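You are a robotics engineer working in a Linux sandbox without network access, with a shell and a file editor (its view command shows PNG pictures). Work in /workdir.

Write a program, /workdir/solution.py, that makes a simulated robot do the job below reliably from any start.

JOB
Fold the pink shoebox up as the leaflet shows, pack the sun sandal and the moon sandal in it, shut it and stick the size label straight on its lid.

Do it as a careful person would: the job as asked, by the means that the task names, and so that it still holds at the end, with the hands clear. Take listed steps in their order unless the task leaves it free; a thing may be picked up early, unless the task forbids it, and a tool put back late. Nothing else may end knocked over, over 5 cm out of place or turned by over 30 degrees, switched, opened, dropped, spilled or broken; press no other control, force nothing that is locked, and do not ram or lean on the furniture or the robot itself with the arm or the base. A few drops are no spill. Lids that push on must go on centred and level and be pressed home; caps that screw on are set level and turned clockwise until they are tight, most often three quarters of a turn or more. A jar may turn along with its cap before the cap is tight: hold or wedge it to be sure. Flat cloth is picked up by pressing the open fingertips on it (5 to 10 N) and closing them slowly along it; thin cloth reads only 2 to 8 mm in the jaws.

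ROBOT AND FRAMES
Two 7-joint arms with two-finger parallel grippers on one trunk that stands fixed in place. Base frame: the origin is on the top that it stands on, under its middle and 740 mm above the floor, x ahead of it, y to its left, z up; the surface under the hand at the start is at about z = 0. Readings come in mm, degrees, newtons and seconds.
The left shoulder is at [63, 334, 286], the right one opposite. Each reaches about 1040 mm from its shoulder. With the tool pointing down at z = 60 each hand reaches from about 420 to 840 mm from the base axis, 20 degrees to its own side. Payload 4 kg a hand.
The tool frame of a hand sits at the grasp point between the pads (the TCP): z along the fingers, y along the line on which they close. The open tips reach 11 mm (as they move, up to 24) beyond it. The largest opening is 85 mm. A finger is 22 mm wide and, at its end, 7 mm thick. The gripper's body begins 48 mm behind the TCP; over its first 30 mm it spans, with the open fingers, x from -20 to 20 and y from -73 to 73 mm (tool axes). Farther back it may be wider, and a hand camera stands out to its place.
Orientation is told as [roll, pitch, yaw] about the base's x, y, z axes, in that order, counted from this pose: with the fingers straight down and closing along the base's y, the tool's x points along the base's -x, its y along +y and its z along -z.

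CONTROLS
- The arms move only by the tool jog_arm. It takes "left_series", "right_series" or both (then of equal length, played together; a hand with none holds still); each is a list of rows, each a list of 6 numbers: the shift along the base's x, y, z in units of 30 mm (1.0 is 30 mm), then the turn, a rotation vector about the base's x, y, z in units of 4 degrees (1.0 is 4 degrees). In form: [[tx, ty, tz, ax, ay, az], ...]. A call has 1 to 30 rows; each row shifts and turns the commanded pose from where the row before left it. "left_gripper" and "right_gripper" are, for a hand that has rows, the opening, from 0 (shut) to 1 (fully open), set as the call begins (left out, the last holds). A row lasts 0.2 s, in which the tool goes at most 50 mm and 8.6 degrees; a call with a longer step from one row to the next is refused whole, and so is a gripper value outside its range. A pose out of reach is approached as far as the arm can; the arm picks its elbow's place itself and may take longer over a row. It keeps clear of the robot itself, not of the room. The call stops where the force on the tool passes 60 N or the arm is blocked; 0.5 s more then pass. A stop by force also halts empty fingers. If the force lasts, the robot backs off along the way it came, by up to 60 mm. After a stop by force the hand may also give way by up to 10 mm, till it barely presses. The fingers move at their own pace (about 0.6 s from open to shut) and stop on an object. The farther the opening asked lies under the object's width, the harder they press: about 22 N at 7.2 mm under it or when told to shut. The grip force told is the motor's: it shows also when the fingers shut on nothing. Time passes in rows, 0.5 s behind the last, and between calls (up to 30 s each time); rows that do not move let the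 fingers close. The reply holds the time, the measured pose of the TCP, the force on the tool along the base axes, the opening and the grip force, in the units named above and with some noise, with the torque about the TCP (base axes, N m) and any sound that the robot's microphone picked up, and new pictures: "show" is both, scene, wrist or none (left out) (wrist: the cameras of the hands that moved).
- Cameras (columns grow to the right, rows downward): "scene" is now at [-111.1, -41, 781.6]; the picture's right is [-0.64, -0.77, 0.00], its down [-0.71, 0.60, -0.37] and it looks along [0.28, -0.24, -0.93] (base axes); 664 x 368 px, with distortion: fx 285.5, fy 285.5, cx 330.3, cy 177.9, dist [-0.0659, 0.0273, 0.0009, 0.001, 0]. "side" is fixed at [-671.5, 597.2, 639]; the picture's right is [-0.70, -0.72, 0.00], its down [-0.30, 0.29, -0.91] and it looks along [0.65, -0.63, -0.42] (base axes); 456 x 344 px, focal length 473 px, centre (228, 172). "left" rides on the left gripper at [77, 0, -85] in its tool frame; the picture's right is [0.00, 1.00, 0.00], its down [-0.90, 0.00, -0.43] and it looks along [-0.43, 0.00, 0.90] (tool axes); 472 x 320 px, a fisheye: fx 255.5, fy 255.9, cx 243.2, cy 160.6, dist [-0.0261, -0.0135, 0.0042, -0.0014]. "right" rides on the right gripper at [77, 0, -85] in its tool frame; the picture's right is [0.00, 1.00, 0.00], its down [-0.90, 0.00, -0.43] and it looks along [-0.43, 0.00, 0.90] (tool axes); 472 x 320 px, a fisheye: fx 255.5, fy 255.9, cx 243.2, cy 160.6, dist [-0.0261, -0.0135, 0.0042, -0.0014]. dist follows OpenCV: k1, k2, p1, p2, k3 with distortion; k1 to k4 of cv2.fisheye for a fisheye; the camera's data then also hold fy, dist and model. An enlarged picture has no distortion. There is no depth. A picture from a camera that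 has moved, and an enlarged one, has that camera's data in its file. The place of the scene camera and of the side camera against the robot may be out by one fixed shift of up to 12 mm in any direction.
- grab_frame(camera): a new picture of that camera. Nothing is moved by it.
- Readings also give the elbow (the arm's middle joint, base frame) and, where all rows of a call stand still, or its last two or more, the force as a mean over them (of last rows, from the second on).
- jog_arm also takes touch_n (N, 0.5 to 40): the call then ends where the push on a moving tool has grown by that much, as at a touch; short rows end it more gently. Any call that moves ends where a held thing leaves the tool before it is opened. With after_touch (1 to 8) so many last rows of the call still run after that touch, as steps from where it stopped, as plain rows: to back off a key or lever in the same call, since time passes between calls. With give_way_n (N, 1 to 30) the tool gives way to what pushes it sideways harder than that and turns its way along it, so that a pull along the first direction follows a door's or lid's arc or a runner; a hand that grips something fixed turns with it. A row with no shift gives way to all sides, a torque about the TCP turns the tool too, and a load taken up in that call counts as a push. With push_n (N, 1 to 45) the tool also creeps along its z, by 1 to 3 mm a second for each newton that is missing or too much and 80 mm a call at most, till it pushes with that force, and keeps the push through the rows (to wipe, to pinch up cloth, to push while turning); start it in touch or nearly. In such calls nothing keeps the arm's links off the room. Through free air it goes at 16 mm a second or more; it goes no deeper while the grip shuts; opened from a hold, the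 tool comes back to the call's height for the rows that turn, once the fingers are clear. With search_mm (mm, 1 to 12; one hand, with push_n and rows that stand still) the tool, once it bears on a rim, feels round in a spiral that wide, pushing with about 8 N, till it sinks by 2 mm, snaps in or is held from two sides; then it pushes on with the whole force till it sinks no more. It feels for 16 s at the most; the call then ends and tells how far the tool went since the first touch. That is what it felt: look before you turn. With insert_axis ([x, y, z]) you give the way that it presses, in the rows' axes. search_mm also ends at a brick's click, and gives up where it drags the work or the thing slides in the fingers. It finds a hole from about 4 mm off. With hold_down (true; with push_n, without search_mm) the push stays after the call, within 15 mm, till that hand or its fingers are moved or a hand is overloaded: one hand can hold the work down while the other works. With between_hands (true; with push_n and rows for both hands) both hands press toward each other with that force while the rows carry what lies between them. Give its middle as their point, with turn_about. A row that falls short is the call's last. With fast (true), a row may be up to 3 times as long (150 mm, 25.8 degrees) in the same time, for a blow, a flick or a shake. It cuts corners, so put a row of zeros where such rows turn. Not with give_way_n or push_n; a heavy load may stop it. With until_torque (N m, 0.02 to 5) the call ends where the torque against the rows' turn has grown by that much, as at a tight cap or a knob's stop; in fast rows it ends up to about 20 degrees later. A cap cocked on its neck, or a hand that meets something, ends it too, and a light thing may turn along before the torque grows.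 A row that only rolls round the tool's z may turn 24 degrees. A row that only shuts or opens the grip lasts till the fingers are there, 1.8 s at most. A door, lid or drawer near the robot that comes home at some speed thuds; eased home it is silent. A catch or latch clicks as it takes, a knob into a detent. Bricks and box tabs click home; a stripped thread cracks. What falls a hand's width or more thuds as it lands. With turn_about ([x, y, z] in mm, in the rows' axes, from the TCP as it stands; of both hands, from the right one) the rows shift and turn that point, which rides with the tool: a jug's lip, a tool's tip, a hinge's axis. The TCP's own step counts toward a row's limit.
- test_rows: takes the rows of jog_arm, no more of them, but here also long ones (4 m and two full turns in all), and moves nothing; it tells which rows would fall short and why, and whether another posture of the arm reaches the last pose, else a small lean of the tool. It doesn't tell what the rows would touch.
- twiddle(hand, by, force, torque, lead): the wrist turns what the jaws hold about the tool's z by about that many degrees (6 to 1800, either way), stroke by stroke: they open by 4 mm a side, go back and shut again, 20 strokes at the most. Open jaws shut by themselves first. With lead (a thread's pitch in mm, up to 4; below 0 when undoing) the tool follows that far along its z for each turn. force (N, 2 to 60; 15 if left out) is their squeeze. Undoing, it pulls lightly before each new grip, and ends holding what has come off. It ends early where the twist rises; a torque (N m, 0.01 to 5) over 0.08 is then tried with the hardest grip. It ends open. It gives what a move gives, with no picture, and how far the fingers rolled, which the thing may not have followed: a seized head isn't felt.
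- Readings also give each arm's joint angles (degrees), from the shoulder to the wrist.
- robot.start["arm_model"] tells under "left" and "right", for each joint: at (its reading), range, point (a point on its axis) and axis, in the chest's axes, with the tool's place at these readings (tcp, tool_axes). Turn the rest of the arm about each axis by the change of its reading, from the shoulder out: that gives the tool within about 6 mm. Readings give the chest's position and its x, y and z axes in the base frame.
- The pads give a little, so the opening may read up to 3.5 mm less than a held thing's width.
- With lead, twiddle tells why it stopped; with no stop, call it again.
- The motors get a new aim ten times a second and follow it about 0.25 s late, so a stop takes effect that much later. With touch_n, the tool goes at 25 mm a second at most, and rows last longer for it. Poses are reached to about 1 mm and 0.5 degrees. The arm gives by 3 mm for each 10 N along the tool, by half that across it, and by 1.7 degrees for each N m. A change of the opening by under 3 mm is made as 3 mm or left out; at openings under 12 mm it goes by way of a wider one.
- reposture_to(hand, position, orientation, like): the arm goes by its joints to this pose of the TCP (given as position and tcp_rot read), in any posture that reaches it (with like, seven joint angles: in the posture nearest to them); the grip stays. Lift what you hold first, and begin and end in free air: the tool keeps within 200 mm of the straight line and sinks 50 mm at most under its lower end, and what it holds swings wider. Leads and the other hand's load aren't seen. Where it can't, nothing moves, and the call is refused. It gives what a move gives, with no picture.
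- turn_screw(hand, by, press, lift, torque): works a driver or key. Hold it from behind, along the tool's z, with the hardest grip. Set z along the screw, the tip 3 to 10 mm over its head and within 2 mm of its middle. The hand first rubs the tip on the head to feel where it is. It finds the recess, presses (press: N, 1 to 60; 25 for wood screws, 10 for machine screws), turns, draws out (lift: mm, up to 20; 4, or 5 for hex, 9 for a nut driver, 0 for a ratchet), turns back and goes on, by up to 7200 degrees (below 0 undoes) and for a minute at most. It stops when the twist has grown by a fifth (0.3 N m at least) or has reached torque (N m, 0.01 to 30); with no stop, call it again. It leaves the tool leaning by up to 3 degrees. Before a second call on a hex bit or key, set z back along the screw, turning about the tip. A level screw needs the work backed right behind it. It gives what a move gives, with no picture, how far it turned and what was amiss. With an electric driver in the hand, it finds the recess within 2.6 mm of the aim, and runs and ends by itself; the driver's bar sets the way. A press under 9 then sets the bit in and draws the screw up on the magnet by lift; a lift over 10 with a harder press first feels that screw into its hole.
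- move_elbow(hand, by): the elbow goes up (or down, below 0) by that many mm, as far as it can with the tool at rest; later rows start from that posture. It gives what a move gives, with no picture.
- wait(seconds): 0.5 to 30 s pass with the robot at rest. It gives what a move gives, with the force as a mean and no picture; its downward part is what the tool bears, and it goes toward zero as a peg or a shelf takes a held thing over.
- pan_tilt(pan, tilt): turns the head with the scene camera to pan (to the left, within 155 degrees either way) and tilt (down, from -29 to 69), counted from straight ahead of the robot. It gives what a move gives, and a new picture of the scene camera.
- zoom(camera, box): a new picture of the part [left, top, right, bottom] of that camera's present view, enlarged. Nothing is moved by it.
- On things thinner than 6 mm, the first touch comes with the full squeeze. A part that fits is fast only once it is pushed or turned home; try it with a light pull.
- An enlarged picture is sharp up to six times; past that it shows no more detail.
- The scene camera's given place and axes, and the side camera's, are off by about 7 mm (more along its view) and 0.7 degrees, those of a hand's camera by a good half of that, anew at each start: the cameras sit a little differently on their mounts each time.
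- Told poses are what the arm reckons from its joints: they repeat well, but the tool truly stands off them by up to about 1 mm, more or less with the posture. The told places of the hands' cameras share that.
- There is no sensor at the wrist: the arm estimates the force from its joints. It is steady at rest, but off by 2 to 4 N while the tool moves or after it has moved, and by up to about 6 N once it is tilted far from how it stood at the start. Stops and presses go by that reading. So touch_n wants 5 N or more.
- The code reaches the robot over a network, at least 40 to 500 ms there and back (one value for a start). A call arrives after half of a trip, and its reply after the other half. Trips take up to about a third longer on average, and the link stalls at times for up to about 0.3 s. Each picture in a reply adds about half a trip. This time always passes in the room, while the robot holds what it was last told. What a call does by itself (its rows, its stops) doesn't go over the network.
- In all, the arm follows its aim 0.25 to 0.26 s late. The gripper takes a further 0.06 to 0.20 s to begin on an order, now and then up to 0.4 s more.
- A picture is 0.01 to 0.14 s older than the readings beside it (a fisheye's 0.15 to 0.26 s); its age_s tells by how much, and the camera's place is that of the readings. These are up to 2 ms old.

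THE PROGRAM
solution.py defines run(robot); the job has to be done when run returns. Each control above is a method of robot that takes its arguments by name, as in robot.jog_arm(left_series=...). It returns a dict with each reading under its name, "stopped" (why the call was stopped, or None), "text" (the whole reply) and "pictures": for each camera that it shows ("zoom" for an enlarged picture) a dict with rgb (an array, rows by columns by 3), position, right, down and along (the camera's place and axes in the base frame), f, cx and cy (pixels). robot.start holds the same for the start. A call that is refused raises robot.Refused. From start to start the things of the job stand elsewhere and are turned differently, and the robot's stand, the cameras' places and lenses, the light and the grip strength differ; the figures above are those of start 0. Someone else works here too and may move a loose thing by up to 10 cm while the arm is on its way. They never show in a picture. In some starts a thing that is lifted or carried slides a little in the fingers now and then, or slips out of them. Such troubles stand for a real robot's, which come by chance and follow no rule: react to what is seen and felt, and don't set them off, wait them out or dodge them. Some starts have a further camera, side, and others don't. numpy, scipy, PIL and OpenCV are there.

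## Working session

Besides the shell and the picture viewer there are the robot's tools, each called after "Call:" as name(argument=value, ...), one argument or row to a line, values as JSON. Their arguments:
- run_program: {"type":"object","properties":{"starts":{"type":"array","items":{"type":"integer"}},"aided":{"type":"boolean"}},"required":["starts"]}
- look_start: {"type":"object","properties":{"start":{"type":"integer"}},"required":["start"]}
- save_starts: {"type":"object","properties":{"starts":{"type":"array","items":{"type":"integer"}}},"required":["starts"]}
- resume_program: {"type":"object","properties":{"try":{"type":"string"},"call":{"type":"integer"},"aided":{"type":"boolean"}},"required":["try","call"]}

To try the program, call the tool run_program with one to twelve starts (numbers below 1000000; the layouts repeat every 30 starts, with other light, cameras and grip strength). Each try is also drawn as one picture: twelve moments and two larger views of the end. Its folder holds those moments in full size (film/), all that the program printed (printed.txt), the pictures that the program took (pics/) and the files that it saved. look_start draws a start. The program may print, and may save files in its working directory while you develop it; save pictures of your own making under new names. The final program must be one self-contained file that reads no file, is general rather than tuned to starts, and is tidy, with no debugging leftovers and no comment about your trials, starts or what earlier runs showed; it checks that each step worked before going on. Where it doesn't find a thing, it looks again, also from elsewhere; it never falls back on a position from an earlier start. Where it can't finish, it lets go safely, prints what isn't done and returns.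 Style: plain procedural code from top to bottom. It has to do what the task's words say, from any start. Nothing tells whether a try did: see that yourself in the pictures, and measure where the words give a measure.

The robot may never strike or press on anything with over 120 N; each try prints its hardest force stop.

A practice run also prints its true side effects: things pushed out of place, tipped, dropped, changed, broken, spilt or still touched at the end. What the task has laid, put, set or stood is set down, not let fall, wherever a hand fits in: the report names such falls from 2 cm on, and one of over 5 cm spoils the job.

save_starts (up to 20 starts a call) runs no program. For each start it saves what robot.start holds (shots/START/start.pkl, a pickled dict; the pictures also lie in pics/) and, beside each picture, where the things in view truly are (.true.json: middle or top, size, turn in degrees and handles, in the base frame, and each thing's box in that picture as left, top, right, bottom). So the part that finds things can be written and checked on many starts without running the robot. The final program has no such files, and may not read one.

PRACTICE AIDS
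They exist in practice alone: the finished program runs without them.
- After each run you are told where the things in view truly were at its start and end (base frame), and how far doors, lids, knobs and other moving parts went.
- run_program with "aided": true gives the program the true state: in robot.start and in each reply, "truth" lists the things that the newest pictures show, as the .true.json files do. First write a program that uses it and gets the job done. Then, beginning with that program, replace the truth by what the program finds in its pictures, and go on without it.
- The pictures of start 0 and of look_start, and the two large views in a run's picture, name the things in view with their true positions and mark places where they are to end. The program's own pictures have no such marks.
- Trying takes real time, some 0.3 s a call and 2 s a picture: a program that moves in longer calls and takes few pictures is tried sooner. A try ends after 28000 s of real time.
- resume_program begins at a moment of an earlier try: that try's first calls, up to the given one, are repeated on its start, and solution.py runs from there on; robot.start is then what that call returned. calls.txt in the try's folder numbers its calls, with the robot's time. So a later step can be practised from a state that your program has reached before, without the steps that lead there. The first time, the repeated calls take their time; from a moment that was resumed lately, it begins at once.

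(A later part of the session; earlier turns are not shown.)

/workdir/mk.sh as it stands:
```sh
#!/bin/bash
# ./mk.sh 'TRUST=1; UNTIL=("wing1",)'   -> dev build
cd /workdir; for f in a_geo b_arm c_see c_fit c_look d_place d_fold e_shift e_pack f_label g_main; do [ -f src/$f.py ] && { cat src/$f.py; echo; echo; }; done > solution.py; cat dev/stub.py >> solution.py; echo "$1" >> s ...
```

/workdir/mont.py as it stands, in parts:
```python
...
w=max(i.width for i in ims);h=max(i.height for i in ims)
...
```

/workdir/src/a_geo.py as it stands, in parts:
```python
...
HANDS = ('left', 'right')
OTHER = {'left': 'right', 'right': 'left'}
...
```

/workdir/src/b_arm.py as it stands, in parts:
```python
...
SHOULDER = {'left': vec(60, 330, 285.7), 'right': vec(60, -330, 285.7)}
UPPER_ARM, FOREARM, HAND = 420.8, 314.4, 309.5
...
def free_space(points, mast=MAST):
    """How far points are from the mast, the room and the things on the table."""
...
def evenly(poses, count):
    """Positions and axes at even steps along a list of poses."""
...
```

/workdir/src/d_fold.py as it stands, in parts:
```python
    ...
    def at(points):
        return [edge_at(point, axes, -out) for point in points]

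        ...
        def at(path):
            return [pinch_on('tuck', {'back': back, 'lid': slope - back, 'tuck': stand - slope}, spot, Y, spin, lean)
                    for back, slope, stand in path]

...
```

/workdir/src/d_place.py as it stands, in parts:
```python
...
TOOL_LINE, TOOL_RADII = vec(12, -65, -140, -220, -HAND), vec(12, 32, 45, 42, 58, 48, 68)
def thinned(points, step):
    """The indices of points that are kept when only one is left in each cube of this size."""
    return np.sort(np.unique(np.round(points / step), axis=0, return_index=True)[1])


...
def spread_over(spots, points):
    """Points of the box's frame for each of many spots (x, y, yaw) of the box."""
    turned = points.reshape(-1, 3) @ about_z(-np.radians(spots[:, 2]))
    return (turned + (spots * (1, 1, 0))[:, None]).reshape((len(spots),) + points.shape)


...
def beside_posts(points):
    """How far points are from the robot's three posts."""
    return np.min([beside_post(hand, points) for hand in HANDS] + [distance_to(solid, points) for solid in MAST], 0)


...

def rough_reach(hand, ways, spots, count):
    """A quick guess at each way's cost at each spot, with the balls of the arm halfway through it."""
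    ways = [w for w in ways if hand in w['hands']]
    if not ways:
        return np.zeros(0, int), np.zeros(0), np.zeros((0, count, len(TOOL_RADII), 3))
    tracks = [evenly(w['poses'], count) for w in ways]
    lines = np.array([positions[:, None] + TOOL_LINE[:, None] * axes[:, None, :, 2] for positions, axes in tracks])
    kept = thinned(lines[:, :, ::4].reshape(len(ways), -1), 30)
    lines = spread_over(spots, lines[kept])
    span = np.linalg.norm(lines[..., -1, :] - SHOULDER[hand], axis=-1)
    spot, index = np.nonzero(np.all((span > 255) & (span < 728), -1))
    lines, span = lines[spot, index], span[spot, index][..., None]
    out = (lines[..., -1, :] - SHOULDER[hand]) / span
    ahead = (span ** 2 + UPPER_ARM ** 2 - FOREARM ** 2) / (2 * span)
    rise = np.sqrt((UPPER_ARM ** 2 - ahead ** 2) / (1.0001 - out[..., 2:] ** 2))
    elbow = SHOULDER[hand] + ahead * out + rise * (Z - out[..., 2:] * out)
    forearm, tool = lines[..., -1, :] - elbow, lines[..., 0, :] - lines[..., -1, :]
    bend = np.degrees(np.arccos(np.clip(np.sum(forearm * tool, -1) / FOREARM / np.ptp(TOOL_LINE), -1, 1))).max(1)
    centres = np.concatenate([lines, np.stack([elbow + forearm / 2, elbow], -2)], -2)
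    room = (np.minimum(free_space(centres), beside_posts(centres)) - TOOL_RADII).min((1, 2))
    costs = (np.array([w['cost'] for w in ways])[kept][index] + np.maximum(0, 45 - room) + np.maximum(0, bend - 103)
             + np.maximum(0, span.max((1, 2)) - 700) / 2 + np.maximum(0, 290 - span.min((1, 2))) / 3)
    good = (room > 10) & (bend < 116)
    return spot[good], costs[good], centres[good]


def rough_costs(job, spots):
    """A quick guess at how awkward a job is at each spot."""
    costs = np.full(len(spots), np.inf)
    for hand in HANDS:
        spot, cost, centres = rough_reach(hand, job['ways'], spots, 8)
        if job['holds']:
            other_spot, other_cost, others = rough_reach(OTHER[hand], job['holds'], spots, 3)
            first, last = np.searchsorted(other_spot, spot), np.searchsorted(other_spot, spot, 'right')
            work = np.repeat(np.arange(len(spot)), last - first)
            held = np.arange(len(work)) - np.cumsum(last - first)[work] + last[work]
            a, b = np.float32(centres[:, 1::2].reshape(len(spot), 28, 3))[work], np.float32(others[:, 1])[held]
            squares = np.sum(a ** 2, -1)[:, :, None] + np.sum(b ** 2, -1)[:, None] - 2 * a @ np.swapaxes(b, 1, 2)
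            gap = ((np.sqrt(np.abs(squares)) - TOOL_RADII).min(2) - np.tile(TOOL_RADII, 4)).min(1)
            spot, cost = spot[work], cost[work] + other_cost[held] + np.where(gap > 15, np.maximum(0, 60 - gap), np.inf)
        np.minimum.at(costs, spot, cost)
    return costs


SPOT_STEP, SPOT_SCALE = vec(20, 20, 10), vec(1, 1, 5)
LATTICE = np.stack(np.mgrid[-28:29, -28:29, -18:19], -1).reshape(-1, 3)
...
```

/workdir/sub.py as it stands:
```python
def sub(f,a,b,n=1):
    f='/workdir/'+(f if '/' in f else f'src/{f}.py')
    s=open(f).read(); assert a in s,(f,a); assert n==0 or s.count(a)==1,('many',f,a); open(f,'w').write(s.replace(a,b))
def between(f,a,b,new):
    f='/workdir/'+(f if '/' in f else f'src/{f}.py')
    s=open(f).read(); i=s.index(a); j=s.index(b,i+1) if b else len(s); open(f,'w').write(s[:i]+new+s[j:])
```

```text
truly, at the end (base frame, mm): pink shoebox middle [368.0, -320.0, 1.0], turned -46.0 degrees; sun sandal middle [398.0, -301.0, 16.0], turned -138.0 degrees; pink shoebox inside top [371.0, -317.0, 2.0], turned -46.0 degrees; moon sandal middle [352.0, -334.0, 16.0], turned 42.0 degrees; size label middle [385.0, -331.0, 68.0], turned -47.0 degrees; pink shoebox right wall top middle [428.0, -382.0, 69.0], turned to 87.1 degrees (shut 90.0, open 0.0); pink shoebox lid middle [369.0, -319.0, 67.0], turned to 91.5 degrees (shut 90.0, open 0.0); pink shoebox right lid wing middle [422.0, -376.0, 41.0], turned to 95.7 degrees (shut 90.0, open 0.0); pink shoebox right front ear middle [404.0, -405.0, 34.0], turned to 89.5 degrees (shut 90.0, open 0.0); pink shoebox right inner wall middle [426.0, -380.0, 36.0], turned to 92.3 degrees (shut 90.0, open 0.0); pink shoebox right outer wall middle [430.0, -384.0, 35.0], turned to 89.6 degrees (shut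 90.0, open 0.0); pink shoebox front wall middle [325.0, -362.0, 35.0], turned to 89.4 degrees (shut 90.0, open 0.0); pink shoebox tuck flap middle [327.0, -360.0, 34.0], turned to 88.1 degrees (shut 90.0, open 0.0); pink shoebox right back ear middle [452.0, -359.0, 33.0], turned to 89.5 degrees (shut 90.0, open 0.0); pink shoebox left wall top middle [309.0, -258.0, 69.0], turned to 91.0 degrees (shut 90.0, open 0.0); leaflet middle [508.0, -30.0, 133.0], turned -32.0 degrees
truly, parts that move: pink shoebox right lid wing turns from 90 (shut) to 0 (open) degrees: 0 at the start, -6.9 to 164.3 on the way, 95.7 at the end; pink shoebox right back ear turns from 90 (shut) to 0 (open) degrees: 0 at the start, -2.5 to 145.9 on the way, 89.5 at the end; pink shoebox left lid wing turns from 90 (shut) to 0 (open) degrees: 0 at the start, -6.7 to 165 on the way, 96.2 at the end; pink shoebox lid turns from 90 (shut) to 0 (open) degrees: -0 at the start, -90 to 91.5 on the way, 91.5 at the end; pink shoebox right wall top turns from 90 (shut) to 0 (open) degrees: 0 at the start, -0.5 to 88.6 on the way, 87.1 at the end; pink shoebox right inner wall turns from 90 (shut) to 0 (open) degrees: 0 at the start, 0 to 139.5 on the way, 92.3 at the end; pink shoebox right outer wall turns from 90 (shut) to 0 (open) degrees: -0 at the start, -0.1 to 90.5 on the way, 89.6 at the end; pink shoebox back wall turns from 90 (shut) to 0 (open) degrees: -0 at the start, -0.1 to 138.7 on the way, 90.5 at the end

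start 138: the program did not end by itself; ended at 106 s after 39 calls; force stops 0; side effects: none; picture: runs/081_start138/film.png
truly, at the start (base frame, mm): pink shoebox middle [309.0, -377.0, 1.0], turned -57.0 degrees; sun sandal middle [133.0, -79.0, 14.0], turned -15.0 degrees; pink shoebox inside top [312.0, -375.0, 2.0], turned -57.0 degrees; moon sandal middle [326.0, -89.0, 14.0], turned 117.0 degrees; size label middle [634.0, -456.0, 75.0], turned -13.0 degrees; pink shoebox right inner wall middle [414.0, -540.0, 1.0], turned to 0.0 degrees (shut 90.0, open 0.0); pink shoebox right wall top middle [395.0, -510.0, 1.0], turned to 0.0 degrees (shut 90.0, open 0.0); pink shoebox right outer wall middle [375.0, -480.0, 1.0], turned to -0.0 degrees (shut 90.0, open 0.0); pink shoebox left lid wing middle [410.0, -186.0, 1.0], turned to 0.0 degrees (shut 90.0, open 0.0); pink shoebox right front ear middle [292.0, -522.0, 1.0], turned to -0.0 degrees (shut 90.0, open 0.0); leaflet middle [645.0, -117.0, 133.0], turned -42.0 degrees; pink shoebox right back ear middle [448.0, -421.0, 1.0], turned to 0.0 degrees (shut 90.0, open 0.0); pink shoebox left back ear middle [325.0, -232.0, 1.0], turned to 0.0 degrees (shut 90.0, open 0.0); pink shoebox left inner wall middle [203.0, -213.0, 1.0], turned to 0.0 degrees (shut 90.0, open 0.0); pink shoebox tuck flap middle [541.0, -227.0, 1.0], turned to -0.0 degrees (shut 90.0, open 0.0); pink shoebox left wall top middle [223.0, -243.0, 1.0], turned to 0.0 degrees (shut 90.0, open 0.0)
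truly, at the end (base frame, mm): pink shoebox middle [309.0, -377.0, 1.0], turned -57.0 degrees; sun sandal middle [133.0, -79.0, 14.0], turned -15.0 degrees; pink shoebox inside top [312.0, -375.0, 2.0], turned -57.0 degrees; moon sandal middle [326.0, -89.0, 14.0], turned 117.0 degrees; size label middle [634.0, -456.0, 75.0], turned -13.0 degrees; label feeder middle [643.0, -420.0, 38.0], turned -13.0 degrees; pink shoebox right lid wing middle [524.0, -364.0, 1.0], turned to 0.0 degrees (shut 90.0, open 0.0); pink shoebox right back ear middle [448.0, -421.0, 1.0], turned to 0.0 degrees (shut 90.0, open 0.0); pink shoebox right inner wall middle [414.0, -540.0, 1.0], turned to 0.0 degrees (shut 90.0, open 0.0); pink shoebox right wall top middle [395.0, -510.0, 1.0], turned to 0.0 degrees (shut 90.0, open 0.0); pink shoebox lid middle [466.0, -276.0, 1.0], turned to -0.0 degrees (shut 90.0, open 0.0); pink shoebox right outer wall middle [375.0, -480.0, 1.0], turned to -0.0 degrees (shut 90.0, open 0.0); pink shoebox tuck flap middle [541.0, -227.0, 1.0], turned to -0.0 degrees (shut 90.0, open 0.0); pink shoebox back wall middle [388.0, -326.0, 1.0], turned to -0.0 degrees (shut 90.0, open 0.0); leaflet middle [645.0, -117.0, 133.0], turned -42.0 degrees; pink shoebox right front ear middle [292.0, -522.0, 1.0], turned to -0.0 degrees (shut 90.0, open 0.0)
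truly, parts that move: pink shoebox right inner wall turns from 90 (shut) to 0 (open) degrees: 0 at the start, 0 to 0 on the way, 0 at the end; pink shoebox right wall top turns from 90 (shut) to 0 (open) degrees: 0 at the start, 0 to 0 on the way, 0 at the end; pink shoebox right outer wall turns from 90 (shut) to 0 (open) degrees: -0 at the start, -0 to -0 on the way, -0 at the end; pink shoebox left lid wing turns from 90 (shut) to 0 (open) degrees: 0 at the start, 0 to 0 on the way, 0 at the end; pink shoebox right front ear turns from 90 (shut) to 0 (open) degrees: -0 at the start, -0 to -0 on the way, -0 at the end; pink shoebox right back ear turns from 90 (shut) to 0 (open) degrees: 0 at the start, 0 to 0 on the way, 0 at the end; pink shoebox left back ear turns from 90 (shut) to 0 (open) degrees: 0 at the start, 0 to 0 on the way, 0 at the end; pink shoebox left inner wall turns from 90 (shut) to 0 (open) degrees: 0 at the start, 0 to 0 on the way, 0 at the end

start 141: the program ran to its end; ended at 1324 s after 607 calls; force stops 0; side effects: none; picture: runs/081_start141/film.png
truly, at the start (base frame, mm): pink shoebox middle [274.0, -510.0, 1.0], turned -23.0 degrees; sun sandal middle [221.0, -121.0, 14.0], turned -36.0 degrees; pink shoebox inside top [275.0, -506.0, 2.0], turned -23.0 degrees; moon sandal middle [305.0, -189.0, 14.0], turned -63.0 degrees; size label middle [578.0, -505.0, 75.0], turned -46.0 degrees; leaflet middle [594.0, -126.0, 133.0], turned -45.0 degrees; pink shoebox right back ear middle [413.0, -469.0, 1.0], turned to 0.0 degrees (shut 90.0, open 0.0); pink shoebox right lid wing middle [444.0, -378.0, 1.0], turned to -0.0 degrees (shut 90.0, open 0.0); pink shoebox right outer wall middle [387.0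, -558.0, 1.0], turned to 0.0 degrees (shut 90.0, open 0.0); pink shoebox right wall top middle [420.0, -572.0, 1.0], turned to 0.0 degrees (shut 90.0, open 0.0); label feeder middle [605.0, -479.0, 38.0], turned -46.0 degrees; pink shoebox back wall middle [310.0, -423.0, 1.0], turned to 0.0 degrees (shut 90.0, open 0.0); pink shoebox right inner wall middle [453.0, -585.0, 1.0], turned to 0.0 degrees (shut 90.0, open 0.0); pink shoebox tuck flap middle [381.0, -255.0, 1.0], turned to 0.0 degrees (shut 90.0, open 0.0); pink shoebox lid middle [346.0, -338.0, 1.0], turned to 0.0 degrees (shut 90.0, open 0.0); pink shoebox right front ear middle [342.0, -639.0, 1.0], turned to -0.0 degrees (shut 90.0, open 0.0)
truly, at the end (base frame, mm): pink shoebox middle [335.0, -244.0, 1.0], turned 75.0 degrees; sun sandal middle [301.0, -237.0, 16.0], turned 167.0 degrees; pink shoebox inside top [331.0, -243.0, 2.0], turned 75.0 degrees; moon sandal middle [361.0, -249.0, 16.0], turned -15.0 degrees; size label middle [336.0, -225.0, 68.0], turned 75.0 degrees; leaflet middle [594.0, -126.0, 133.0], turned -45.0 degrees; pink shoebox right wall top middle [357.0, -161.0, 69.0], turned to 89.4 degrees (shut 90.0, open 0.0); pink shoebox left wall top middle [313.0, -328.0, 69.0], turned to 94.5 degrees (shut 90.0, open 0.0); pink shoebox lid middle [335.0, -244.0, 67.0], turned to 90.9 degrees (shut 90.0, open 0.0); pink shoebox front wall middle [393.0, -260.0, 35.0], turned to 89.2 degrees (shut 90.0, open 0.0); pink shoebox tuck flap middle [392.0, -259.0, 34.0], turned to 88.8 degrees (shut 90.0, open 0.0); label feeder middle [605.0, -479.0, 38.0], turned -46.0 degrees; pink shoebox left front ear middle [346.0, -336.0, 34.0], turned to 89.5 degrees (shut 90.0, open 0.0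); pink shoebox left lid wing middle [316.0, -319.0, 41.0], turned to 95.9 degrees (shut 90.0, open 0.0); pink shoebox right outer wall middle [357.0, -159.0, 35.0], turned to 89.6 degrees (shut 90.0, open 0.0); pink shoebox right lid wing middle [355.0, -170.0, 41.0], turned to 96.1 degrees (shut 90.0, open 0.0)
truly, parts that move: pink shoebox right back ear turns from 90 (shut) to 0 (open) degrees: 0 at the start, -5.5 to 147.8 on the way, 89.6 at the end; pink shoebox right lid wing turns from 90 (shut) to 0 (open) degrees: -0 at the start, -1.4 to 164.6 on the way, 96.1 at the end; pink shoebox right outer wall turns from 90 (shut) to 0 (open) degrees: 0 at the start, -0.1 to 90.4 on the way, 89.6 at the end; pink shoebox right wall top turns from 90 (shut) to 0 (open) degrees: 0 at the start, 0 to 91.4 on the way, 89.4 at the end; pink shoebox back wall turns from 90 (shut) to 0 (open) degrees: 0 at the start, -0.1 to 139.1 on the way, 91.1 at the end; pink shoebox right inner wall turns from 90 (shut) to 0 (open) degrees: 0 at the start, 0 to 138 on the way, 90 at the end; pink shoebox tuck flap turns from 90 (shut) to 0 (open) degrees: 0 at the start, 0 to 141.8 on the way, 88.8 at the end; pink shoebox lid turns from 90 (shut) to 0 (open) degrees: 0 at the start, -89 to 90.9 on the way, 90.9 at the end

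start 143: the program ran to its end; ended at 1321 s after 640 calls; force stops 0; side effects: none; picture: runs/081_start143/film.png
truly, at the start (base frame, mm): pink shoebox middle [243.0, -413.0, 1.0], turned -68.0 degrees; sun sandal middle [117.0, -133.0, 14.0], turned 51.0 degrees; pink shoebox inside top [247.0, -411.0, 2.0], turned -68.0 degrees; moon sandal middle [283.0, -184.0, 14.0], turned -49.0 degrees; size label middle [585.0, -531.0, 75.0], turned -26.0 degrees; pink shoebox right lid wing middle [457.0, -440.0, 1.0], turned to 0.0 degrees (shut 90.0, open 0.0); label feeder middle [601.0, -497.0, 38.0], turned -26.0 degrees; pink shoebox right back ear middle [371.0, -482.0, 1.0], turned to 0.0 degrees (shut 90.0, open 0.0); leaflet middle [612.0, -141.0, 133.0], turned -44.0 degrees; pink shoebox lid middle [416.0, -342.0, 1.0], turned to -0.0 degrees (shut 90.0, open 0.0); pink shoebox right wall top middle [303.0, -560.0, 1.0], turned to 0.0 degrees (shut 90.0, open 0.0); pink shoebox back wall middle [330.0, -377.0, 1.0], turned to -0.0 degrees (shut 90.0, open 0.0); pink shoebox right outer wall middle [289.0, -526.0, 1.0], turned to -0.0 degrees (shut 90.0, open 0.0); pink shoebox right inner wall middle [316.0, -593.0, 1.0], turned to 0.0 degrees (shut 90.0, open 0.0); pink shoebox tuck flap middle [499.0, -308.0, 1.0], turned to -0.0 degrees (shut 90.0, open 0.0); pink shoebox left lid wing middle [377.0, -244.0, 1.0], turned to 0.0 degrees (shut 90.0, open 0.0)
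truly, at the end (base frame, mm): pink shoebox middle [340.0, -189.0, 1.0], turned 94.0 degrees; sun sandal middle [307.0, -195.0, 16.0], turned -176.0 degrees; pink shoebox inside top [336.0, -189.0, 2.0], turned 94.0 degrees; moon sandal middle [366.0, -190.0, 16.0], turned -178.0 degrees; size label middle [337.0, -172.0, 68.0], turned 96.0 degrees; pink shoebox right wall top middle [335.0, -103.0, 69.0], turned to 93.6 degrees (shut 90.0, open 0.0); pink shoebox lid middle [341.0, -189.0, 67.0], turned to 90.9 degrees (shut 90.0, open 0.0); pink shoebox right lid wing middle [336.0, -112.0, 41.0], turned to 96.2 degrees (shut 90.0, open 0.0); pink shoebox right back ear middle [302.0, -105.0, 33.0], turned to 89.6 degrees (shut 90.0, open 0.0); pink shoebox right outer wall middle [335.0, -101.0, 35.0], turned to 89.6 degrees (shut 90.0, open 0.0); pink shoebox right inner wall middle [335.0, -106.0, 35.0], turned to 85.8 degrees (shut 90.0, open 0.0); pink shoebox right front ear middle [368.0, -101.0, 34.0], turned to 89.5 degrees (shut 90.0, open 0.0); pink shoebox left wall top middle [346.0, -275.0, 69.0], turned to 94.2 degrees (shut 90.0, open 0.0); leaflet middle [612.0, -141.0, 133.0], turned -44.0 degrees; pink shoebox back wall middle [281.0, -193.0, 35.0], turned to 91.1 degrees (shut 90.0, open 0.0); pink shoebox left front ear middle [379.0, -273.0, 34.0], turned to 89.5 degrees (shut 90.0, open 0.0)
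truly, parts that move: pink shoebox right lid wing turns from 90 (shut) to 0 (open) degrees: 0 at the start, -1.2 to 164.7 on the way, 96.2 at the end; pink shoebox right back ear turns from 90 (shut) to 0 (open) degrees: 0 at the start, -2.1 to 148.4 on the way, 89.6 at the end; pink shoebox lid turns from 90 (shut) to 0 (open) degrees: -0 at the start, -88.8 to 91.4 on the way, 90.9 at the end; pink shoebox right wall top turns from 90 (shut) to 0 (open) degrees: 0 at the start, 0 to 94.6 on the way, 93.6 at the end; pink shoebox back wall turns from 90 (shut) to 0 (open) degrees: -0 at the start, -0.1 to 135.9 on the way, 91.1 at the end; pink shoebox right outer wall turns from 90 (shut) to 0 (open) degrees: -0 at the start, -0.1 to 90.4 on the way, 89.6 at the end; pink shoebox right inner wall turns from 90 (shut) to 0 (open) degrees: 0 at the start, 0 to 137.3 on the way, 85.8 at the end; pink shoebox tuck flap turns from 90 (shut) to 0 (open) degrees: -0 at the start, -0 to 140.8 on the way, 88.8 at the end

start 144: the program ran to its end; ended at 1316 s after 654 calls; force stops 0; side effects: none; picture: runs/081_start144/film.png
truly, at the start (base frame, mm): pink shoebox middle [291.0, -396.0, 1.0], turned -75.0 degrees; sun sandal middle [183.0, -39.0, 14.0], turned 145.0 degrees; pink shoebox inside top [295.0, -395.0, 2.0], turned -75.0 degrees; moon sandal middle [272.0, -112.0, 14.0], turned -48.0 degrees; size label middle [571.0, -471.0, 75.0], turned -79.0 degrees; leaflet middle [590.0, -79.0, 133.0], turned -50.0 degrees; pink shoebox right back ear middle [409.0, -480.0, 1.0], turned to 0.0 degrees (shut 90.0, open 0.0); pink shoebox back wall middle [382.0, -371.0, 1.0], turned to 0.0 degrees (shut 90.0, open 0.0); pink shoebox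 right outer wall middle [323.0, -514.0, 1.0], turned to 0.0 degrees (shut 90.0, open 0.0); pink shoebox right lid wing middle [500.0, -449.0, 1.0], turned to 0.0 degrees (shut 90.0, open 0.0); pink shoebox left inner wall middle [240.0, -208.0, 1.0], turned to 0.0 degrees (shut 90.0, open 0.0); pink shoebox left lid wing middle [444.0, -244.0, 1.0], turned to 0.0 degrees (shut 90.0, open 0.0); pink shoebox lid middle [471.0, -347.0, 1.0], turned to -0.0 degrees (shut 90.0, open 0.0); pink shoebox right wall top middle [332.0, -549.0, 1.0], turned to 0.0 degrees (shut 90.0, open 0.0); pink shoebox left back ear middle [350.0, -263.0, 1.0], turned to 0.0 degrees (shut 90.0, open 0.0); pink shoebox left wall top middle [249.0, -243.0, 1.0], turned to 0.0 degrees (shut 90.0, open 0.0)
truly, at the end (base frame, mm): pink shoebox middle [340.0, -308.0, 1.0], turned -40.0 degrees; sun sandal middle [363.0, -282.0, 16.0], turned 53.0 degrees; pink shoebox inside top [342.0, -305.0, 2.0], turned -40.0 degrees; moon sandal middle [319.0, -325.0, 16.0], turned 50.0 degrees; size label middle [358.0, -316.0, 68.0], turned -43.0 degrees; pink shoebox right wall top middle [405.0, -364.0, 69.0], turned to 92.9 degrees (shut 90.0, open 0.0); pink shoebox lid middle [340.0, -308.0, 67.0], turned to 91.5 degrees (shut 90.0, open 0.0); pink shoebox right lid wing middle [399.0, -358.0, 41.0], turned to 96.1 degrees (shut 90.0, open 0.0); pink shoebox right front ear middle [383.0, -390.0, 34.0], turned to 89.5 degrees (shut 90.0, open 0.0); pink shoebox right outer wall middle [407.0, -366.0, 35.0], turned to 89.6 degrees (shut 90.0, open 0.0); pink shoebox right inner wall middle [403.0, -362.0, 35.0], turned to 86.5 degrees (shut 90.0, open 0.0); pink shoebox right back ear middle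 [426.0, -339.0, 33.0], turned to 89.5 degrees (shut 90.0, open 0.0); pink shoebox left wall top middle [274.0, -252.0, 69.0], turned to 91.0 degrees (shut 90.0, open 0.0); pink shoebox front wall middle [300.0, -354.0, 35.0], turned to 89.4 degrees (shut 90.0, open 0.0); pink shoebox tuck flap middle [302.0, -353.0, 34.0], turned to 88.1 degrees (shut 90.0, open 0.0); pink shoebox left back ear middle [295.0, -227.0, 33.0], turned to 89.5 degrees (shut 90.0, open 0.0)
truly, parts that move: pink shoebox right back ear turns from 90 (shut) to 0 (open) degrees: 0 at the start, -4 to 148.4 on the way, 89.5 at the end; pink shoebox back wall turns from 90 (shut) to 0 (open) degrees: 0 at the start, -0.1 to 139.4 on the way, 90.5 at the end; pink shoebox right outer wall turns from 90 (shut) to 0 (open) degrees: 0 at the start, -0.1 to 90.5 on the way, 89.6 at the end; pink shoebox right lid wing turns from 90 (shut) to 0 (open) degrees: 0 at the start, -1.6 to 164 on the way, 96.1 at the end; pink shoebox left inner wall turns from 90 (shut) to 0 (open) degrees: 0 at the start, 0 to 139.3 on the way, 88.3 at the end; pink shoebox left lid wing turns from 90 (shut) to 0 (open) degrees: 0 at the start, -1.6 to 164.6 on the way, 96.3 at the end; pink shoebox lid turns from 90 (shut) to 0 (open) degrees: -0 at the start, -89.9 to 91.5 on the way, 91.5 at the end; pink shoebox right wall top turns from 90 (shut) to 0 (open) degrees: 0 at the start, 0 to 95.7 on the way, 92.9 at the end

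start 146: the program ran to its end; ended at 1205 s after 610 calls; force stops 0; side effects: none; picture: runs/081_start146/film.png
truly, at the start (base frame, mm): pink shoebox middle [309.0, -462.0, 1.0], turned -36.0 degrees; sun sandal middle [84.0, -144.0, 14.0], turned 38.0 degrees; pink shoebox inside top [311.0, -459.0, 2.0], turned -36.0 degrees; moon sandal middle [296.0, -164.0, 14.0], turned -46.0 degrees; size label middle [617.0, -558.0, 75.0], turned -42.0 degrees; pink shoebox right inner wall middle [466.0, -576.0, 1.0], turned to 0.0 degrees (shut 90.0, open 0.0); pink shoebox right wall top middle [437.0, -555.0, 1.0], turned to 0.0 degrees (shut 90.0, open 0.0); pink shoebox right outer wall middle [408.0, -534.0, 1.0], turned to -0.0 degrees (shut 90.0, open 0.0); pink shoebox right front ear middle [345.0, -603.0, 1.0], turned to -0.0 degrees (shut 90.0, open 0.0); pink shoebox right back ear middle [454.0, -454.0, 1.0], turned to 0.0 degrees (shut 90.0, open 0.0); label feeder middle [641.0, -531.0, 38.0], turned -42.0 degrees; pink shoebox tuck flap middle [471.0, -238.0, 1.0], turned to -0.0 degrees (shut 90.0, open 0.0); leaflet middle [673.0, -236.0, 133.0], turned -40.0 degrees; pink shoebox front wall middle [254.0, -538.0, 1.0], turned to 0.0 degrees (shut 90.0, open 0.0); pink shoebox left lid wing middle [334.0, -248.0, 1.0], turned to 0.0 degrees (shut 90.0, open 0.0); pink shoebox back wall middle [364.0, -386.0, 1.0], turned to -0.0 degrees (shut 90.0, open 0.0)
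truly, at the end (base frame, mm): pink shoebox middle [335.0, -366.0, 1.0], turned -46.0 degrees; sun sandal middle [358.0, -339.0, 16.0], turned 47.0 degrees; pink shoebox inside top [338.0, -363.0, 2.0], turned -46.0 degrees; moon sandal middle [318.0, -380.0, 16.0], turned 40.0 degrees; size label middle [350.0, -377.0, 68.0], turned -44.0 degrees; pink shoebox lid middle [335.0, -365.0, 67.0], turned to 91.3 degrees (shut 90.0, open 0.0); pink shoebox right wall top middle [396.0, -427.0, 69.0], turned to 93.0 degrees (shut 90.0, open 0.0); pink shoebox left wall top middle [275.0, -304.0, 69.0], turned to 90.6 degrees (shut 90.0, open 0.0); pink shoebox back wall middle [378.0, -324.0, 35.0], turned to 90.7 degrees (shut 90.0, open 0.0); pink shoebox right lid wing middle [389.0, -421.0, 41.0], turned to 95.5 degrees (shut 90.0, open 0.0); pink shoebox right back ear middle [419.0, -404.0, 33.0], turned to 89.6 degrees (shut 90.0, open 0.0); pink shoebox right inner wall middle [394.0, -425.0, 35.0], turned to 86.4 degrees (shut 90.0, open 0.0); pink shoebox right outer wall middle [397.0, -429.0, 35.0], turned to 89.6 degrees (shut 90.0, open 0.0); pink shoebox left lid wing middle [281.0, -310.0, 41.0], turned to 96.1 degrees (shut 90.0, open 0.0); pink shoebox left back ear middle [299.0, -281.0, 33.0], turned to 89.6 degrees (shut 90.0, open 0.0); pink shoebox right front ear middle [371.0, -451.0, 34.0], turned to 89.5 degrees (shut 90.0, open 0.0)
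truly, parts that move: pink shoebox right inner wall turns from 90 (shut) to 0 (open) degrees: 0 at the start, 0 to 139.9 on the way, 86.4 at the end; pink shoebox right wall top turns from 90 (shut) to 0 (open) degrees: 0 at the start, -0.1 to 95.5 on the way, 93 at the end; pink shoebox right outer wall turns from 90 (shut) to 0 (open) degrees: -0 at the start, -0.1 to 90.5 on the way, 89.6 at the end; pink shoebox right front ear turns from 90 (shut) to 0 (open) degrees: -0 at the start, -72.9 to 147.1 on the way, 89.5 at the end; pink shoebox right back ear turns from 90 (shut) to 0 (open) degrees: 0 at the start, -7 to 148.6 on the way, 89.6 at the end; pink shoebox tuck flap turns from 90 (shut) to 0 (open) degrees: -0 at the start, -0 to 141.6 on the way, 88.3 at the end; pink shoebox front wall turns from 90 (shut) to 0 (open) degrees: 0 at the start, 0 to 162 on the way, 89.4 at the end; pink shoebox left lid wing turns from 90 (shut) to 0 (open) degrees: 0 at the start, -1.6 to 164.5 on the way, 96.1 at the end

start 147: the program ran to its end; ended at 1404 s after 610 calls; force stops 0; side effects: none; picture: runs/081_start147/film.png
truly, at the start (base frame, mm): pink shoebox middle [276.0, -404.0, 1.0], turned -50.0 degrees; sun sandal middle [196.0, -34.0, 14.0], turned 132.0 degrees; pink shoebox inside top [279.0, -401.0, 2.0], turned -50.0 degrees; moon sandal middle [251.0, -152.0, 14.0], turned -51.0 degrees; size label middle [562.0, -539.0, 75.0], turned -13.0 degrees; leaflet middle [642.0, -146.0, 133.0], turned -48.0 degrees; pink shoebox right inner wall middle [400.0, -553.0, 1.0], turned to 0.0 degrees (shut 90.0, open 0.0); pink shoebox right wall top middle [377.0, -526.0, 1.0], turned to 0.0 degrees (shut 90.0, open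 0.0); label feeder middle [570.0, -503.0, 38.0], turned -13.0 degrees; pink shoebox right outer wall middle [354.0, -498.0, 1.0], turned to -0.0 degrees (shut 90.0, open 0.0); pink shoebox right front ear middle [277.0, -549.0, 1.0], turned to -0.0 degrees (shut 90.0, open 0.0); pink shoebox right back ear middle [419.0, -431.0, 1.0], turned to 0.0 degrees (shut 90.0, open 0.0); pink shoebox tuck flap middle [489.0, -227.0, 1.0], turned to -0.0 degrees (shut 90.0, open 0.0); pink shoebox right lid wing middle [488.0, -365.0, 1.0], turned to 0.0 degrees (shut 90.0, open 0.0); pink shoebox front wall middle [204.0, -463.0, 1.0], turned to 0.0 degrees (shut 90.0, open 0.0); pink shoebox left lid wing middle [353.0, -202.0, 1.0], turned to 0.0 degrees (shut 90.0, open 0.0)
truly, at the end (base frame, mm): pink shoebox middle [384.0, -382.0, 1.0], turned -30.0 degrees; sun sandal middle [396.0, -349.0, 16.0], turned 62.0 degrees; pink shoebox inside top [386.0, -379.0, 2.0], turned -30.0 degrees; moon sandal middle [370.0, -404.0, 16.0], turned 59.0 degrees; size label middle [401.0, -391.0, 68.0], turned -31.0 degrees; pink shoebox right wall top middle [458.0, -425.0, 69.0], turned to 86.9 degrees (shut 90.0, open 0.0); pink shoebox lid middle [384.0, -382.0, 67.0], turned to 91.2 degrees (shut 90.0, open 0.0); pink shoebox left wall top middle [309.0, -339.0, 69.0], turned to 89.7 degrees (shut 90.0, open 0.0); pink shoebox right lid wing middle [450.0, -421.0, 41.0], turned to 96.7 degrees (shut 90.0, open 0.0); pink shoebox front wall middle [354.0, -435.0, 35.0], turned to 89.4 degrees (shut 90.0, open 0.0); pink shoebox tuck flap middle [355.0, -433.0, 34.0], turned to 88.4 degrees (shut 90.0, open 0.0); pink shoebox right front ear middle [442.0, -454.0, 34.0], turned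 to 89.5 degrees (shut 90.0, open 0.0); pink shoebox right inner wall middle [456.0, -424.0, 36.0], turned to 92.5 degrees (shut 90.0, open 0.0); pink shoebox right outer wall middle [460.0, -426.0, 35.0], turned to 89.6 degrees (shut 90.0, open 0.0); pink shoebox right back ear middle [475.0, -397.0, 33.0], turned to 89.6 degrees (shut 90.0, open 0.0); pink shoebox left lid wing middle [317.0, -344.0, 41.0], turned to 96.8 degrees (shut 90.0, open 0.0)
truly, parts that move: pink shoebox right inner wall turns from 90 (shut) to 0 (open) degrees: 0 at the start, 0 to 139.7 on the way, 92.5 at the end; pink shoebox right wall top turns from 90 (shut) to 0 (open) degrees: 0 at the start, 0 to 88.5 on the way, 86.9 at the end; pink shoebox right outer wall turns from 90 (shut) to 0 (open) degrees: -0 at the start, -0.1 to 90.5 on the way, 89.6 at the end; pink shoebox right front ear turns from 90 (shut) to 0 (open) degrees: -0 at the start, -72.4 to 146.3 on the way, 89.5 at the end; pink shoebox right back ear turns from 90 (shut) to 0 (open) degrees: 0 at the start, -6.5 to 148.9 on the way, 89.6 at the end; pink shoebox tuck flap turns from 90 (shut) to 0 (open) degrees: -0 at the start, -0 to 139.4 on the way, 88.4 at the end; pink shoebox right lid wing turns from 90 (shut) to 0 (open) degrees: 0 at the start, -1.6 to 164.5 on the way, 96.7 at the end; pink shoebox front wall turns from 90 (shut) to 0 (open) degrees: 0 at the start, 0 to 161.9 on the way, 89.4 at the end
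```

```bash
cd /workdir; for d in runs/081_*; do echo "== $d"; tail -n 30 $d/printed.txt | cut -c1-200; done; ls runs/081_start129; tail -3 runs/081_start129/calls.txt | cut -c1-200
```

```text
== runs/081_start121
== runs/081_start125
== runs/081_start129
== runs/081_start130
== runs/081_start132
== runs/081_start135
== runs/081_start138
== runs/081_start141
== runs/081_start143
== runs/081_start144
== runs/081_start146
== runs/081_start147
calls.txt
film
film.png
pics
printed.txt
solution.py
399 865.1 s grab_frame
400 865.5 s grab_frame
401 866.0 s zoom
```

```bash
cd /workdir && tail -5 runs/081_start138/calls.txt | cut -c1-200; wc -c runs/081_*/printed.txt; free -m; cat /sys/fs/cgroup/memory.max /sys/fs/cgroup/memory.peak /sys/fs/cgroup/memory.events 2>&1; ls -la --time-style=full-iso runs/081_start138 runs/081_start129; ls -la --time-style=full-iso runs/081_start138/pics | tail -3;  ls -la --time-style=full-iso runs/081_start129/pics | tail -3
```

```text
35 91.6 s grab_frame
36 98.2 s reposture_to
37 98.3 s grab_frame
38 105.5 s reposture_to
39 105.7 s grab_frame
0 runs/081_start121/printed.txt
0 runs/081_start125/printed.txt
0 runs/081_start129/printed.txt
0 runs/081_start130/printed.txt
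0 runs/081_start132/printed.txt
0 runs/081_start135/printed.txt
0 runs/081_start138/printed.txt
0 runs/081_start141/printed.txt
0 runs/081_start143/printed.txt
0 runs/081_start144/printed.txt
0 runs/081_start146/printed.txt
0 runs/081_start147/printed.txt
0 total
               total        used        free      shared  buff/cache   available
Mem:            3984         354        3045          13         822        3630
Swap:              0           0           0
cat: /sys/fs/cgroup/memory.max: No such file or directory
cat: /sys/fs/cgroup/memory.peak: No such file or directory
cat: /sys/fs/cgroup/memory.events: No such file or directory
runs/081_start129:
total 1648
drwxr-xr-x   4 agent agent    4096 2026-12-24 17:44:05.955245869 +0000 .
drwxr-xr-x 142 agent agent    4096 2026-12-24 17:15:28.611173434 +0000 ..
-rw-r--r--   1 agent agent    8333 1970-01-01 00:00:00.000000000 +0000 calls.txt
drwxr-xr-x   2 agent agent    4096 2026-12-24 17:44:05.915245867 +0000 film
-rw-r--r--   1 agent agent 1518006 1970-01-01 00:00:00.000000000 +0000 film.png
drwxr-xr-x   2 agent agent   12288 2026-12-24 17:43:31.395244411 +0000 pics
-rw-r--r--   1 agent agent       0 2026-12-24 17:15:21.551173136 +0000 printed.txt
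-rw-r--r--   1 agent agent  127255 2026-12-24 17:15:21.211763679 +0000 solution.py

runs/081_start138:
total 1520
drwxr-xr-x   4 agent agent    4096 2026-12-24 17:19:10.331182786 +0000 .
drwxr-xr-x 142 agent agent    4096 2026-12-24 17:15:28.611173434 +0000 ..
-rw-r--r--   1 agent agent     830 1970-01-01 00:00:00.000000000 +0000 calls.txt
drwxr-xr-x   2 agent agent    4096 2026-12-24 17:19:09.907182768 +0000 film
-rw-r--r--   1 agent agent 1401997 1970-01-01 00:00:00.000000000 +0000 film.png
drwxr-xr-x   2 agent agent    4096 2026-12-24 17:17:52.585923911 +0000 pics
-rw-r--r--   1 agent agent       0 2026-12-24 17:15:21.393757610 +0000 printed.txt
-rw-r--r--   1 agent agent  127255 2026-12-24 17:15:21.062481603 +0000 solution.py
-rw-r--r-- 1 agent agent 182290 1970-01-01 00:00:00.000000000 +0000 048_left.png
-rw-r--r-- 1 agent agent    272 1970-01-01 00:00:00.000000000 +0000 051_left.json
-rw-r--r-- 1 agent agent 161161 1970-01-01 00:00:00.000000000 +0000 051_left.png
-rw-r--r-- 1 agent agent 187123 1970-01-01 00:00:00.000000000 +0000 442_right.png
-rw-r--r-- 1 agent agent    192 1970-01-01 00:00:00.000000000 +0000 443_zoom.json
-rw-r--r-- 1 agent agent 355372 1970-01-01 00:00:00.000000000 +0000 443_zoom.png
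```

View /workdir/runs/081_start138/film.png

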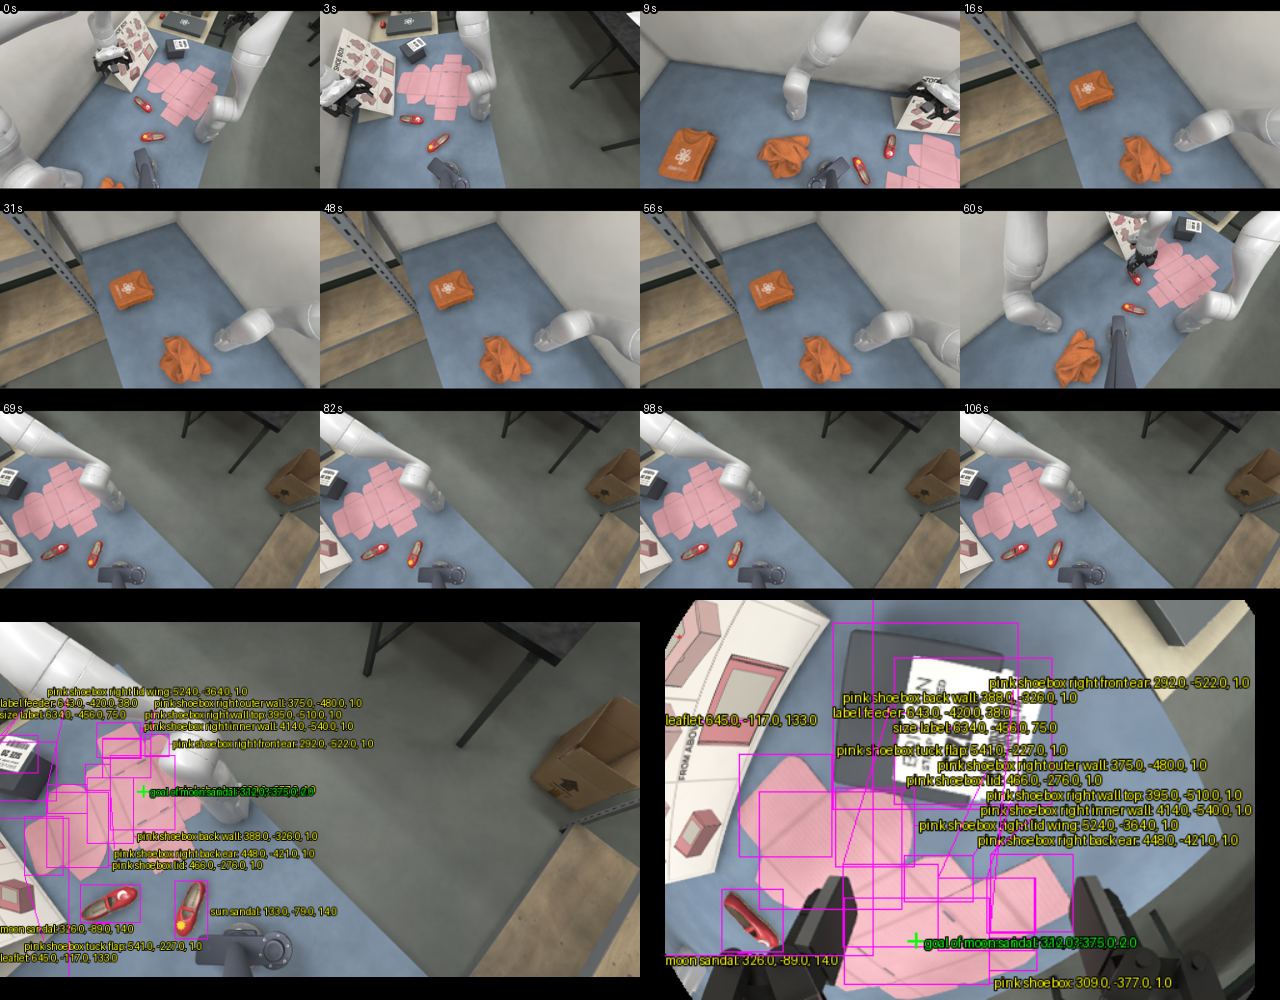

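```bash
cd /workdir && python3 - <<'E'
exec(open('sub.py').read())
sub('src/d_place.py','''    """A quick guess at how awkward a job is at each spot."""
    costs = np.full(len(spots), np.inf)
''','''    """A quick guess at how awkward a job is at each spot."""
    costs = np.full(len(spots), np.inf)
''')
between('src/d_place.py','def rough_reach(','SPOT_STEP, SPOT_SCALE','''def tool_lines(hand, ways, count):
    """Points along the hand at some steps of each of its ways that is unlike the others, and the costs of those ways."""
    ways = [w for w in ways if hand in w['hands']]
    tracks = [evenly(w['poses'], count) for w in ways]
    lines = np.reshape([positions[:, None] + TOOL_LINE[:, None] * axes[:, None, :, 2] for positions, axes in tracks],
                       (len(ways), count, len(TOOL_LINE), 3))
    kept = thinned(lines[:, :, ::4].reshape(len(ways), 6 * count), 30)
    return lines[kept], np.array([w['cost'] for w in ways])[kept]


def rough_reach(hand, lines, costs, spots):
    """A quick guess at each way's cost at each spot, with the balls of the arm along it."""
    lines = spread_over(spots, lines)
    span = np.linalg.norm(lines[..., -1, :] - SHOULDER[hand], axis=-1)
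    spot, index = np.nonzero(np.all((span > 255) & (span < 728), -1))
    lines, span = lines[spot, index], span[spot, index][..., None]
    out = (lines[..., -1, :] - SHOULDER[hand]) / span
    ahead = (span ** 2 + UPPER_ARM ** 2 - FOREARM ** 2) / (2 * span)
    rise = np.sqrt((UPPER_ARM ** 2 - ahead ** 2) / (1.0001 - out[..., 2:] ** 2))
    elbow = SHOULDER[hand] + ahead * out + rise * (Z - out[..., 2:] * out)
    forearm, tool = lines[..., -1, :] - elbow, lines[..., 0, :] - lines[..., -1, :]
    bend = np.degrees(np.arccos(np.clip(np.sum(forearm * tool, -1) / FOREARM / np.ptp(TOOL_LINE), -1, 1))).max(1)
    centres = np.concatenate([lines, np.stack([elbow + forearm / 2, elbow], -2)], -2)
    room = (np.minimum(free_space(centres), beside_posts(centres)) - TOOL_RADII).min((1, 2))
    costs = (costs[index] + np.maximum(0, 45 - room) + np.maximum(0, bend - 103)
             + np.maximum(0, span.max((1, 2)) - 700) / 2 + np.maximum(0, 290 - span.min((1, 2))) / 3)
    good = (room > 10) & (bend < 116)
    return spot[good], costs[good], np.float32(centres[good])


def rough_costs(job, spots):
    """A quick guess at how awkward a job is at each spot. The spots are taken in batches, to save memory."""
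    costs, batch = np.full(len(spots), np.inf), 30 if job['holds'] else 200
    for hand in HANDS:
        works, holds = tool_lines(hand, job['ways'], 8), tool_lines(OTHER[hand], job['holds'] or [], 3)
        for begin in range(0, len(spots), batch):
            spot, cost, centres = rough_reach(hand, *works, spots[begin:begin + batch])
            if job['holds']:
                other_spot, other_cost, others = rough_reach(OTHER[hand], *holds, spots[begin:begin + batch])
                first, last = np.searchsorted(other_spot, spot), np.searchsorted(other_spot, spot, 'right')
                work = np.repeat(np.arange(len(spot)), last - first)
                held = np.arange(len(work)) - np.cumsum(last - first)[work] + last[work]
                a, b = centres[:, 1::2].reshape(len(spot), 28, 3)[work], others[held, 1]
                squares = np.sum(a ** 2, -1)[:, :, None] + np.sum(b ** 2, -1)[:, None] - 2 * a @ np.swapaxes(b, 1, 2)
                gap = ((np.sqrt(np.abs(squares)) - TOOL_RADII).min(2) - np.tile(TOOL_RADII, 4)).min(1)
                spot, cost = spot[work], cost[work] + other_cost[held] + np.where(gap > 15, np.maximum(0, 60 - gap), np.inf)
            np.minimum.at(costs, begin + spot, cost)
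    return costs


'''.replace('begin','offset'))
E
./mk.sh 'TRUST=2'; export OPENBLAS_NUM_THREADS=1 OMP_NUM_THREADS=1; timeout 560 python3 /tmp/mem.py 18 2>&1 | cut -c1-250; ls runs/081_start130/film; cat mont.py
```

```text
rss0 98
18 ok F P P D D D 26 F S 49 F 68 42 31 F S 9 21 54 F S 44 40 9 35 17 F 37 10 33 F S 3 14 7 16 12 H 5 t960 cpu207
{'options': 88, 'coming_jobs': 14, 'room_at': 73, 'travels': 62, 'rough_costs': 41, 'elbow_room': 25, 'crowding': 7} rss 422
00_0s.png
01_17s.png
02_61s.png
03_94s.png
04_171s.png
05_255s.png
06_365s.png
07_509s.png
08_704s.png
09_827s.png
10_980s.png
11_1128s.png
#!/usr/bin/env python3
import sys,glob,os
from PIL import Image, ImageDraw
# mont.py cols scale files...  (names relative to the latest run unless they exist)
cols=int(sys.argv[1]); sc=float(sys.argv[2])
last=sorted(glob.glob('/workdir/runs/*'),key=lambda s:int(os.path.basename(s).split('_')[0]))[-1]
fs=[]
for a in sys.argv[3:]:
    fs+= [a] if os.path.isfile(a) else sorted(glob.glob(f'{last}/{a}.png'))
ims=[Image.open(f).convert('RGB') for f in fs]
ims=[i.resize((int(i.width*sc),int(i.height*sc)),Image.LANCZOS) for i in ims]
w=max(i.width for i in ims);h=max(i.height for i in ims)
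M=Image.new('RGB',(w*cols,h*((len(ims)+cols-1)//cols)))
for k,i in enumerate(ims):
    ImageDraw.Draw(i).text((3,3),fs[k].replace('/workdir/','').replace('runs/','')[:-4],fill=(255,255,0)); M.paste(i,(w*(k%cols),h*(k//cols)))
M.save('/workdir/pics/a.png'); print(M.size)
```

```bash
cd /workdir && cat > ends.py <<'E'
#!/usr/bin/env python3
# last hand picture over the lid of each run -> pics/a.png
import sys, glob
from PIL import Image, ImageDraw
ds=[d for a in sys.argv[1:] for d in sorted(glob.glob(f'runs/{a}*'))]
ims=[]
for d in ds:
    f=sorted(glob.glob(d+'/film/*'))
    im=Image.open(f[int(__import__('os').environ.get('K',-1))]).convert('RGB'); im.thumbnail((480,330)); ImageDraw.Draw(im).text((4,4),d[5:],fill='yellow'); ims.append(im)
W=Image.new('RGB',(480*3,max(i.height for i in ims)*((len(ims)+2)//3)))
for i,im in enumerate(ims): W.paste(im,(480*(i%3),max(i.height for i in ims)*(i//3)))
W.save('pics/a.png')
E
chmod +x ends.py; ./ends.py 081
```

```text
(no output)
```

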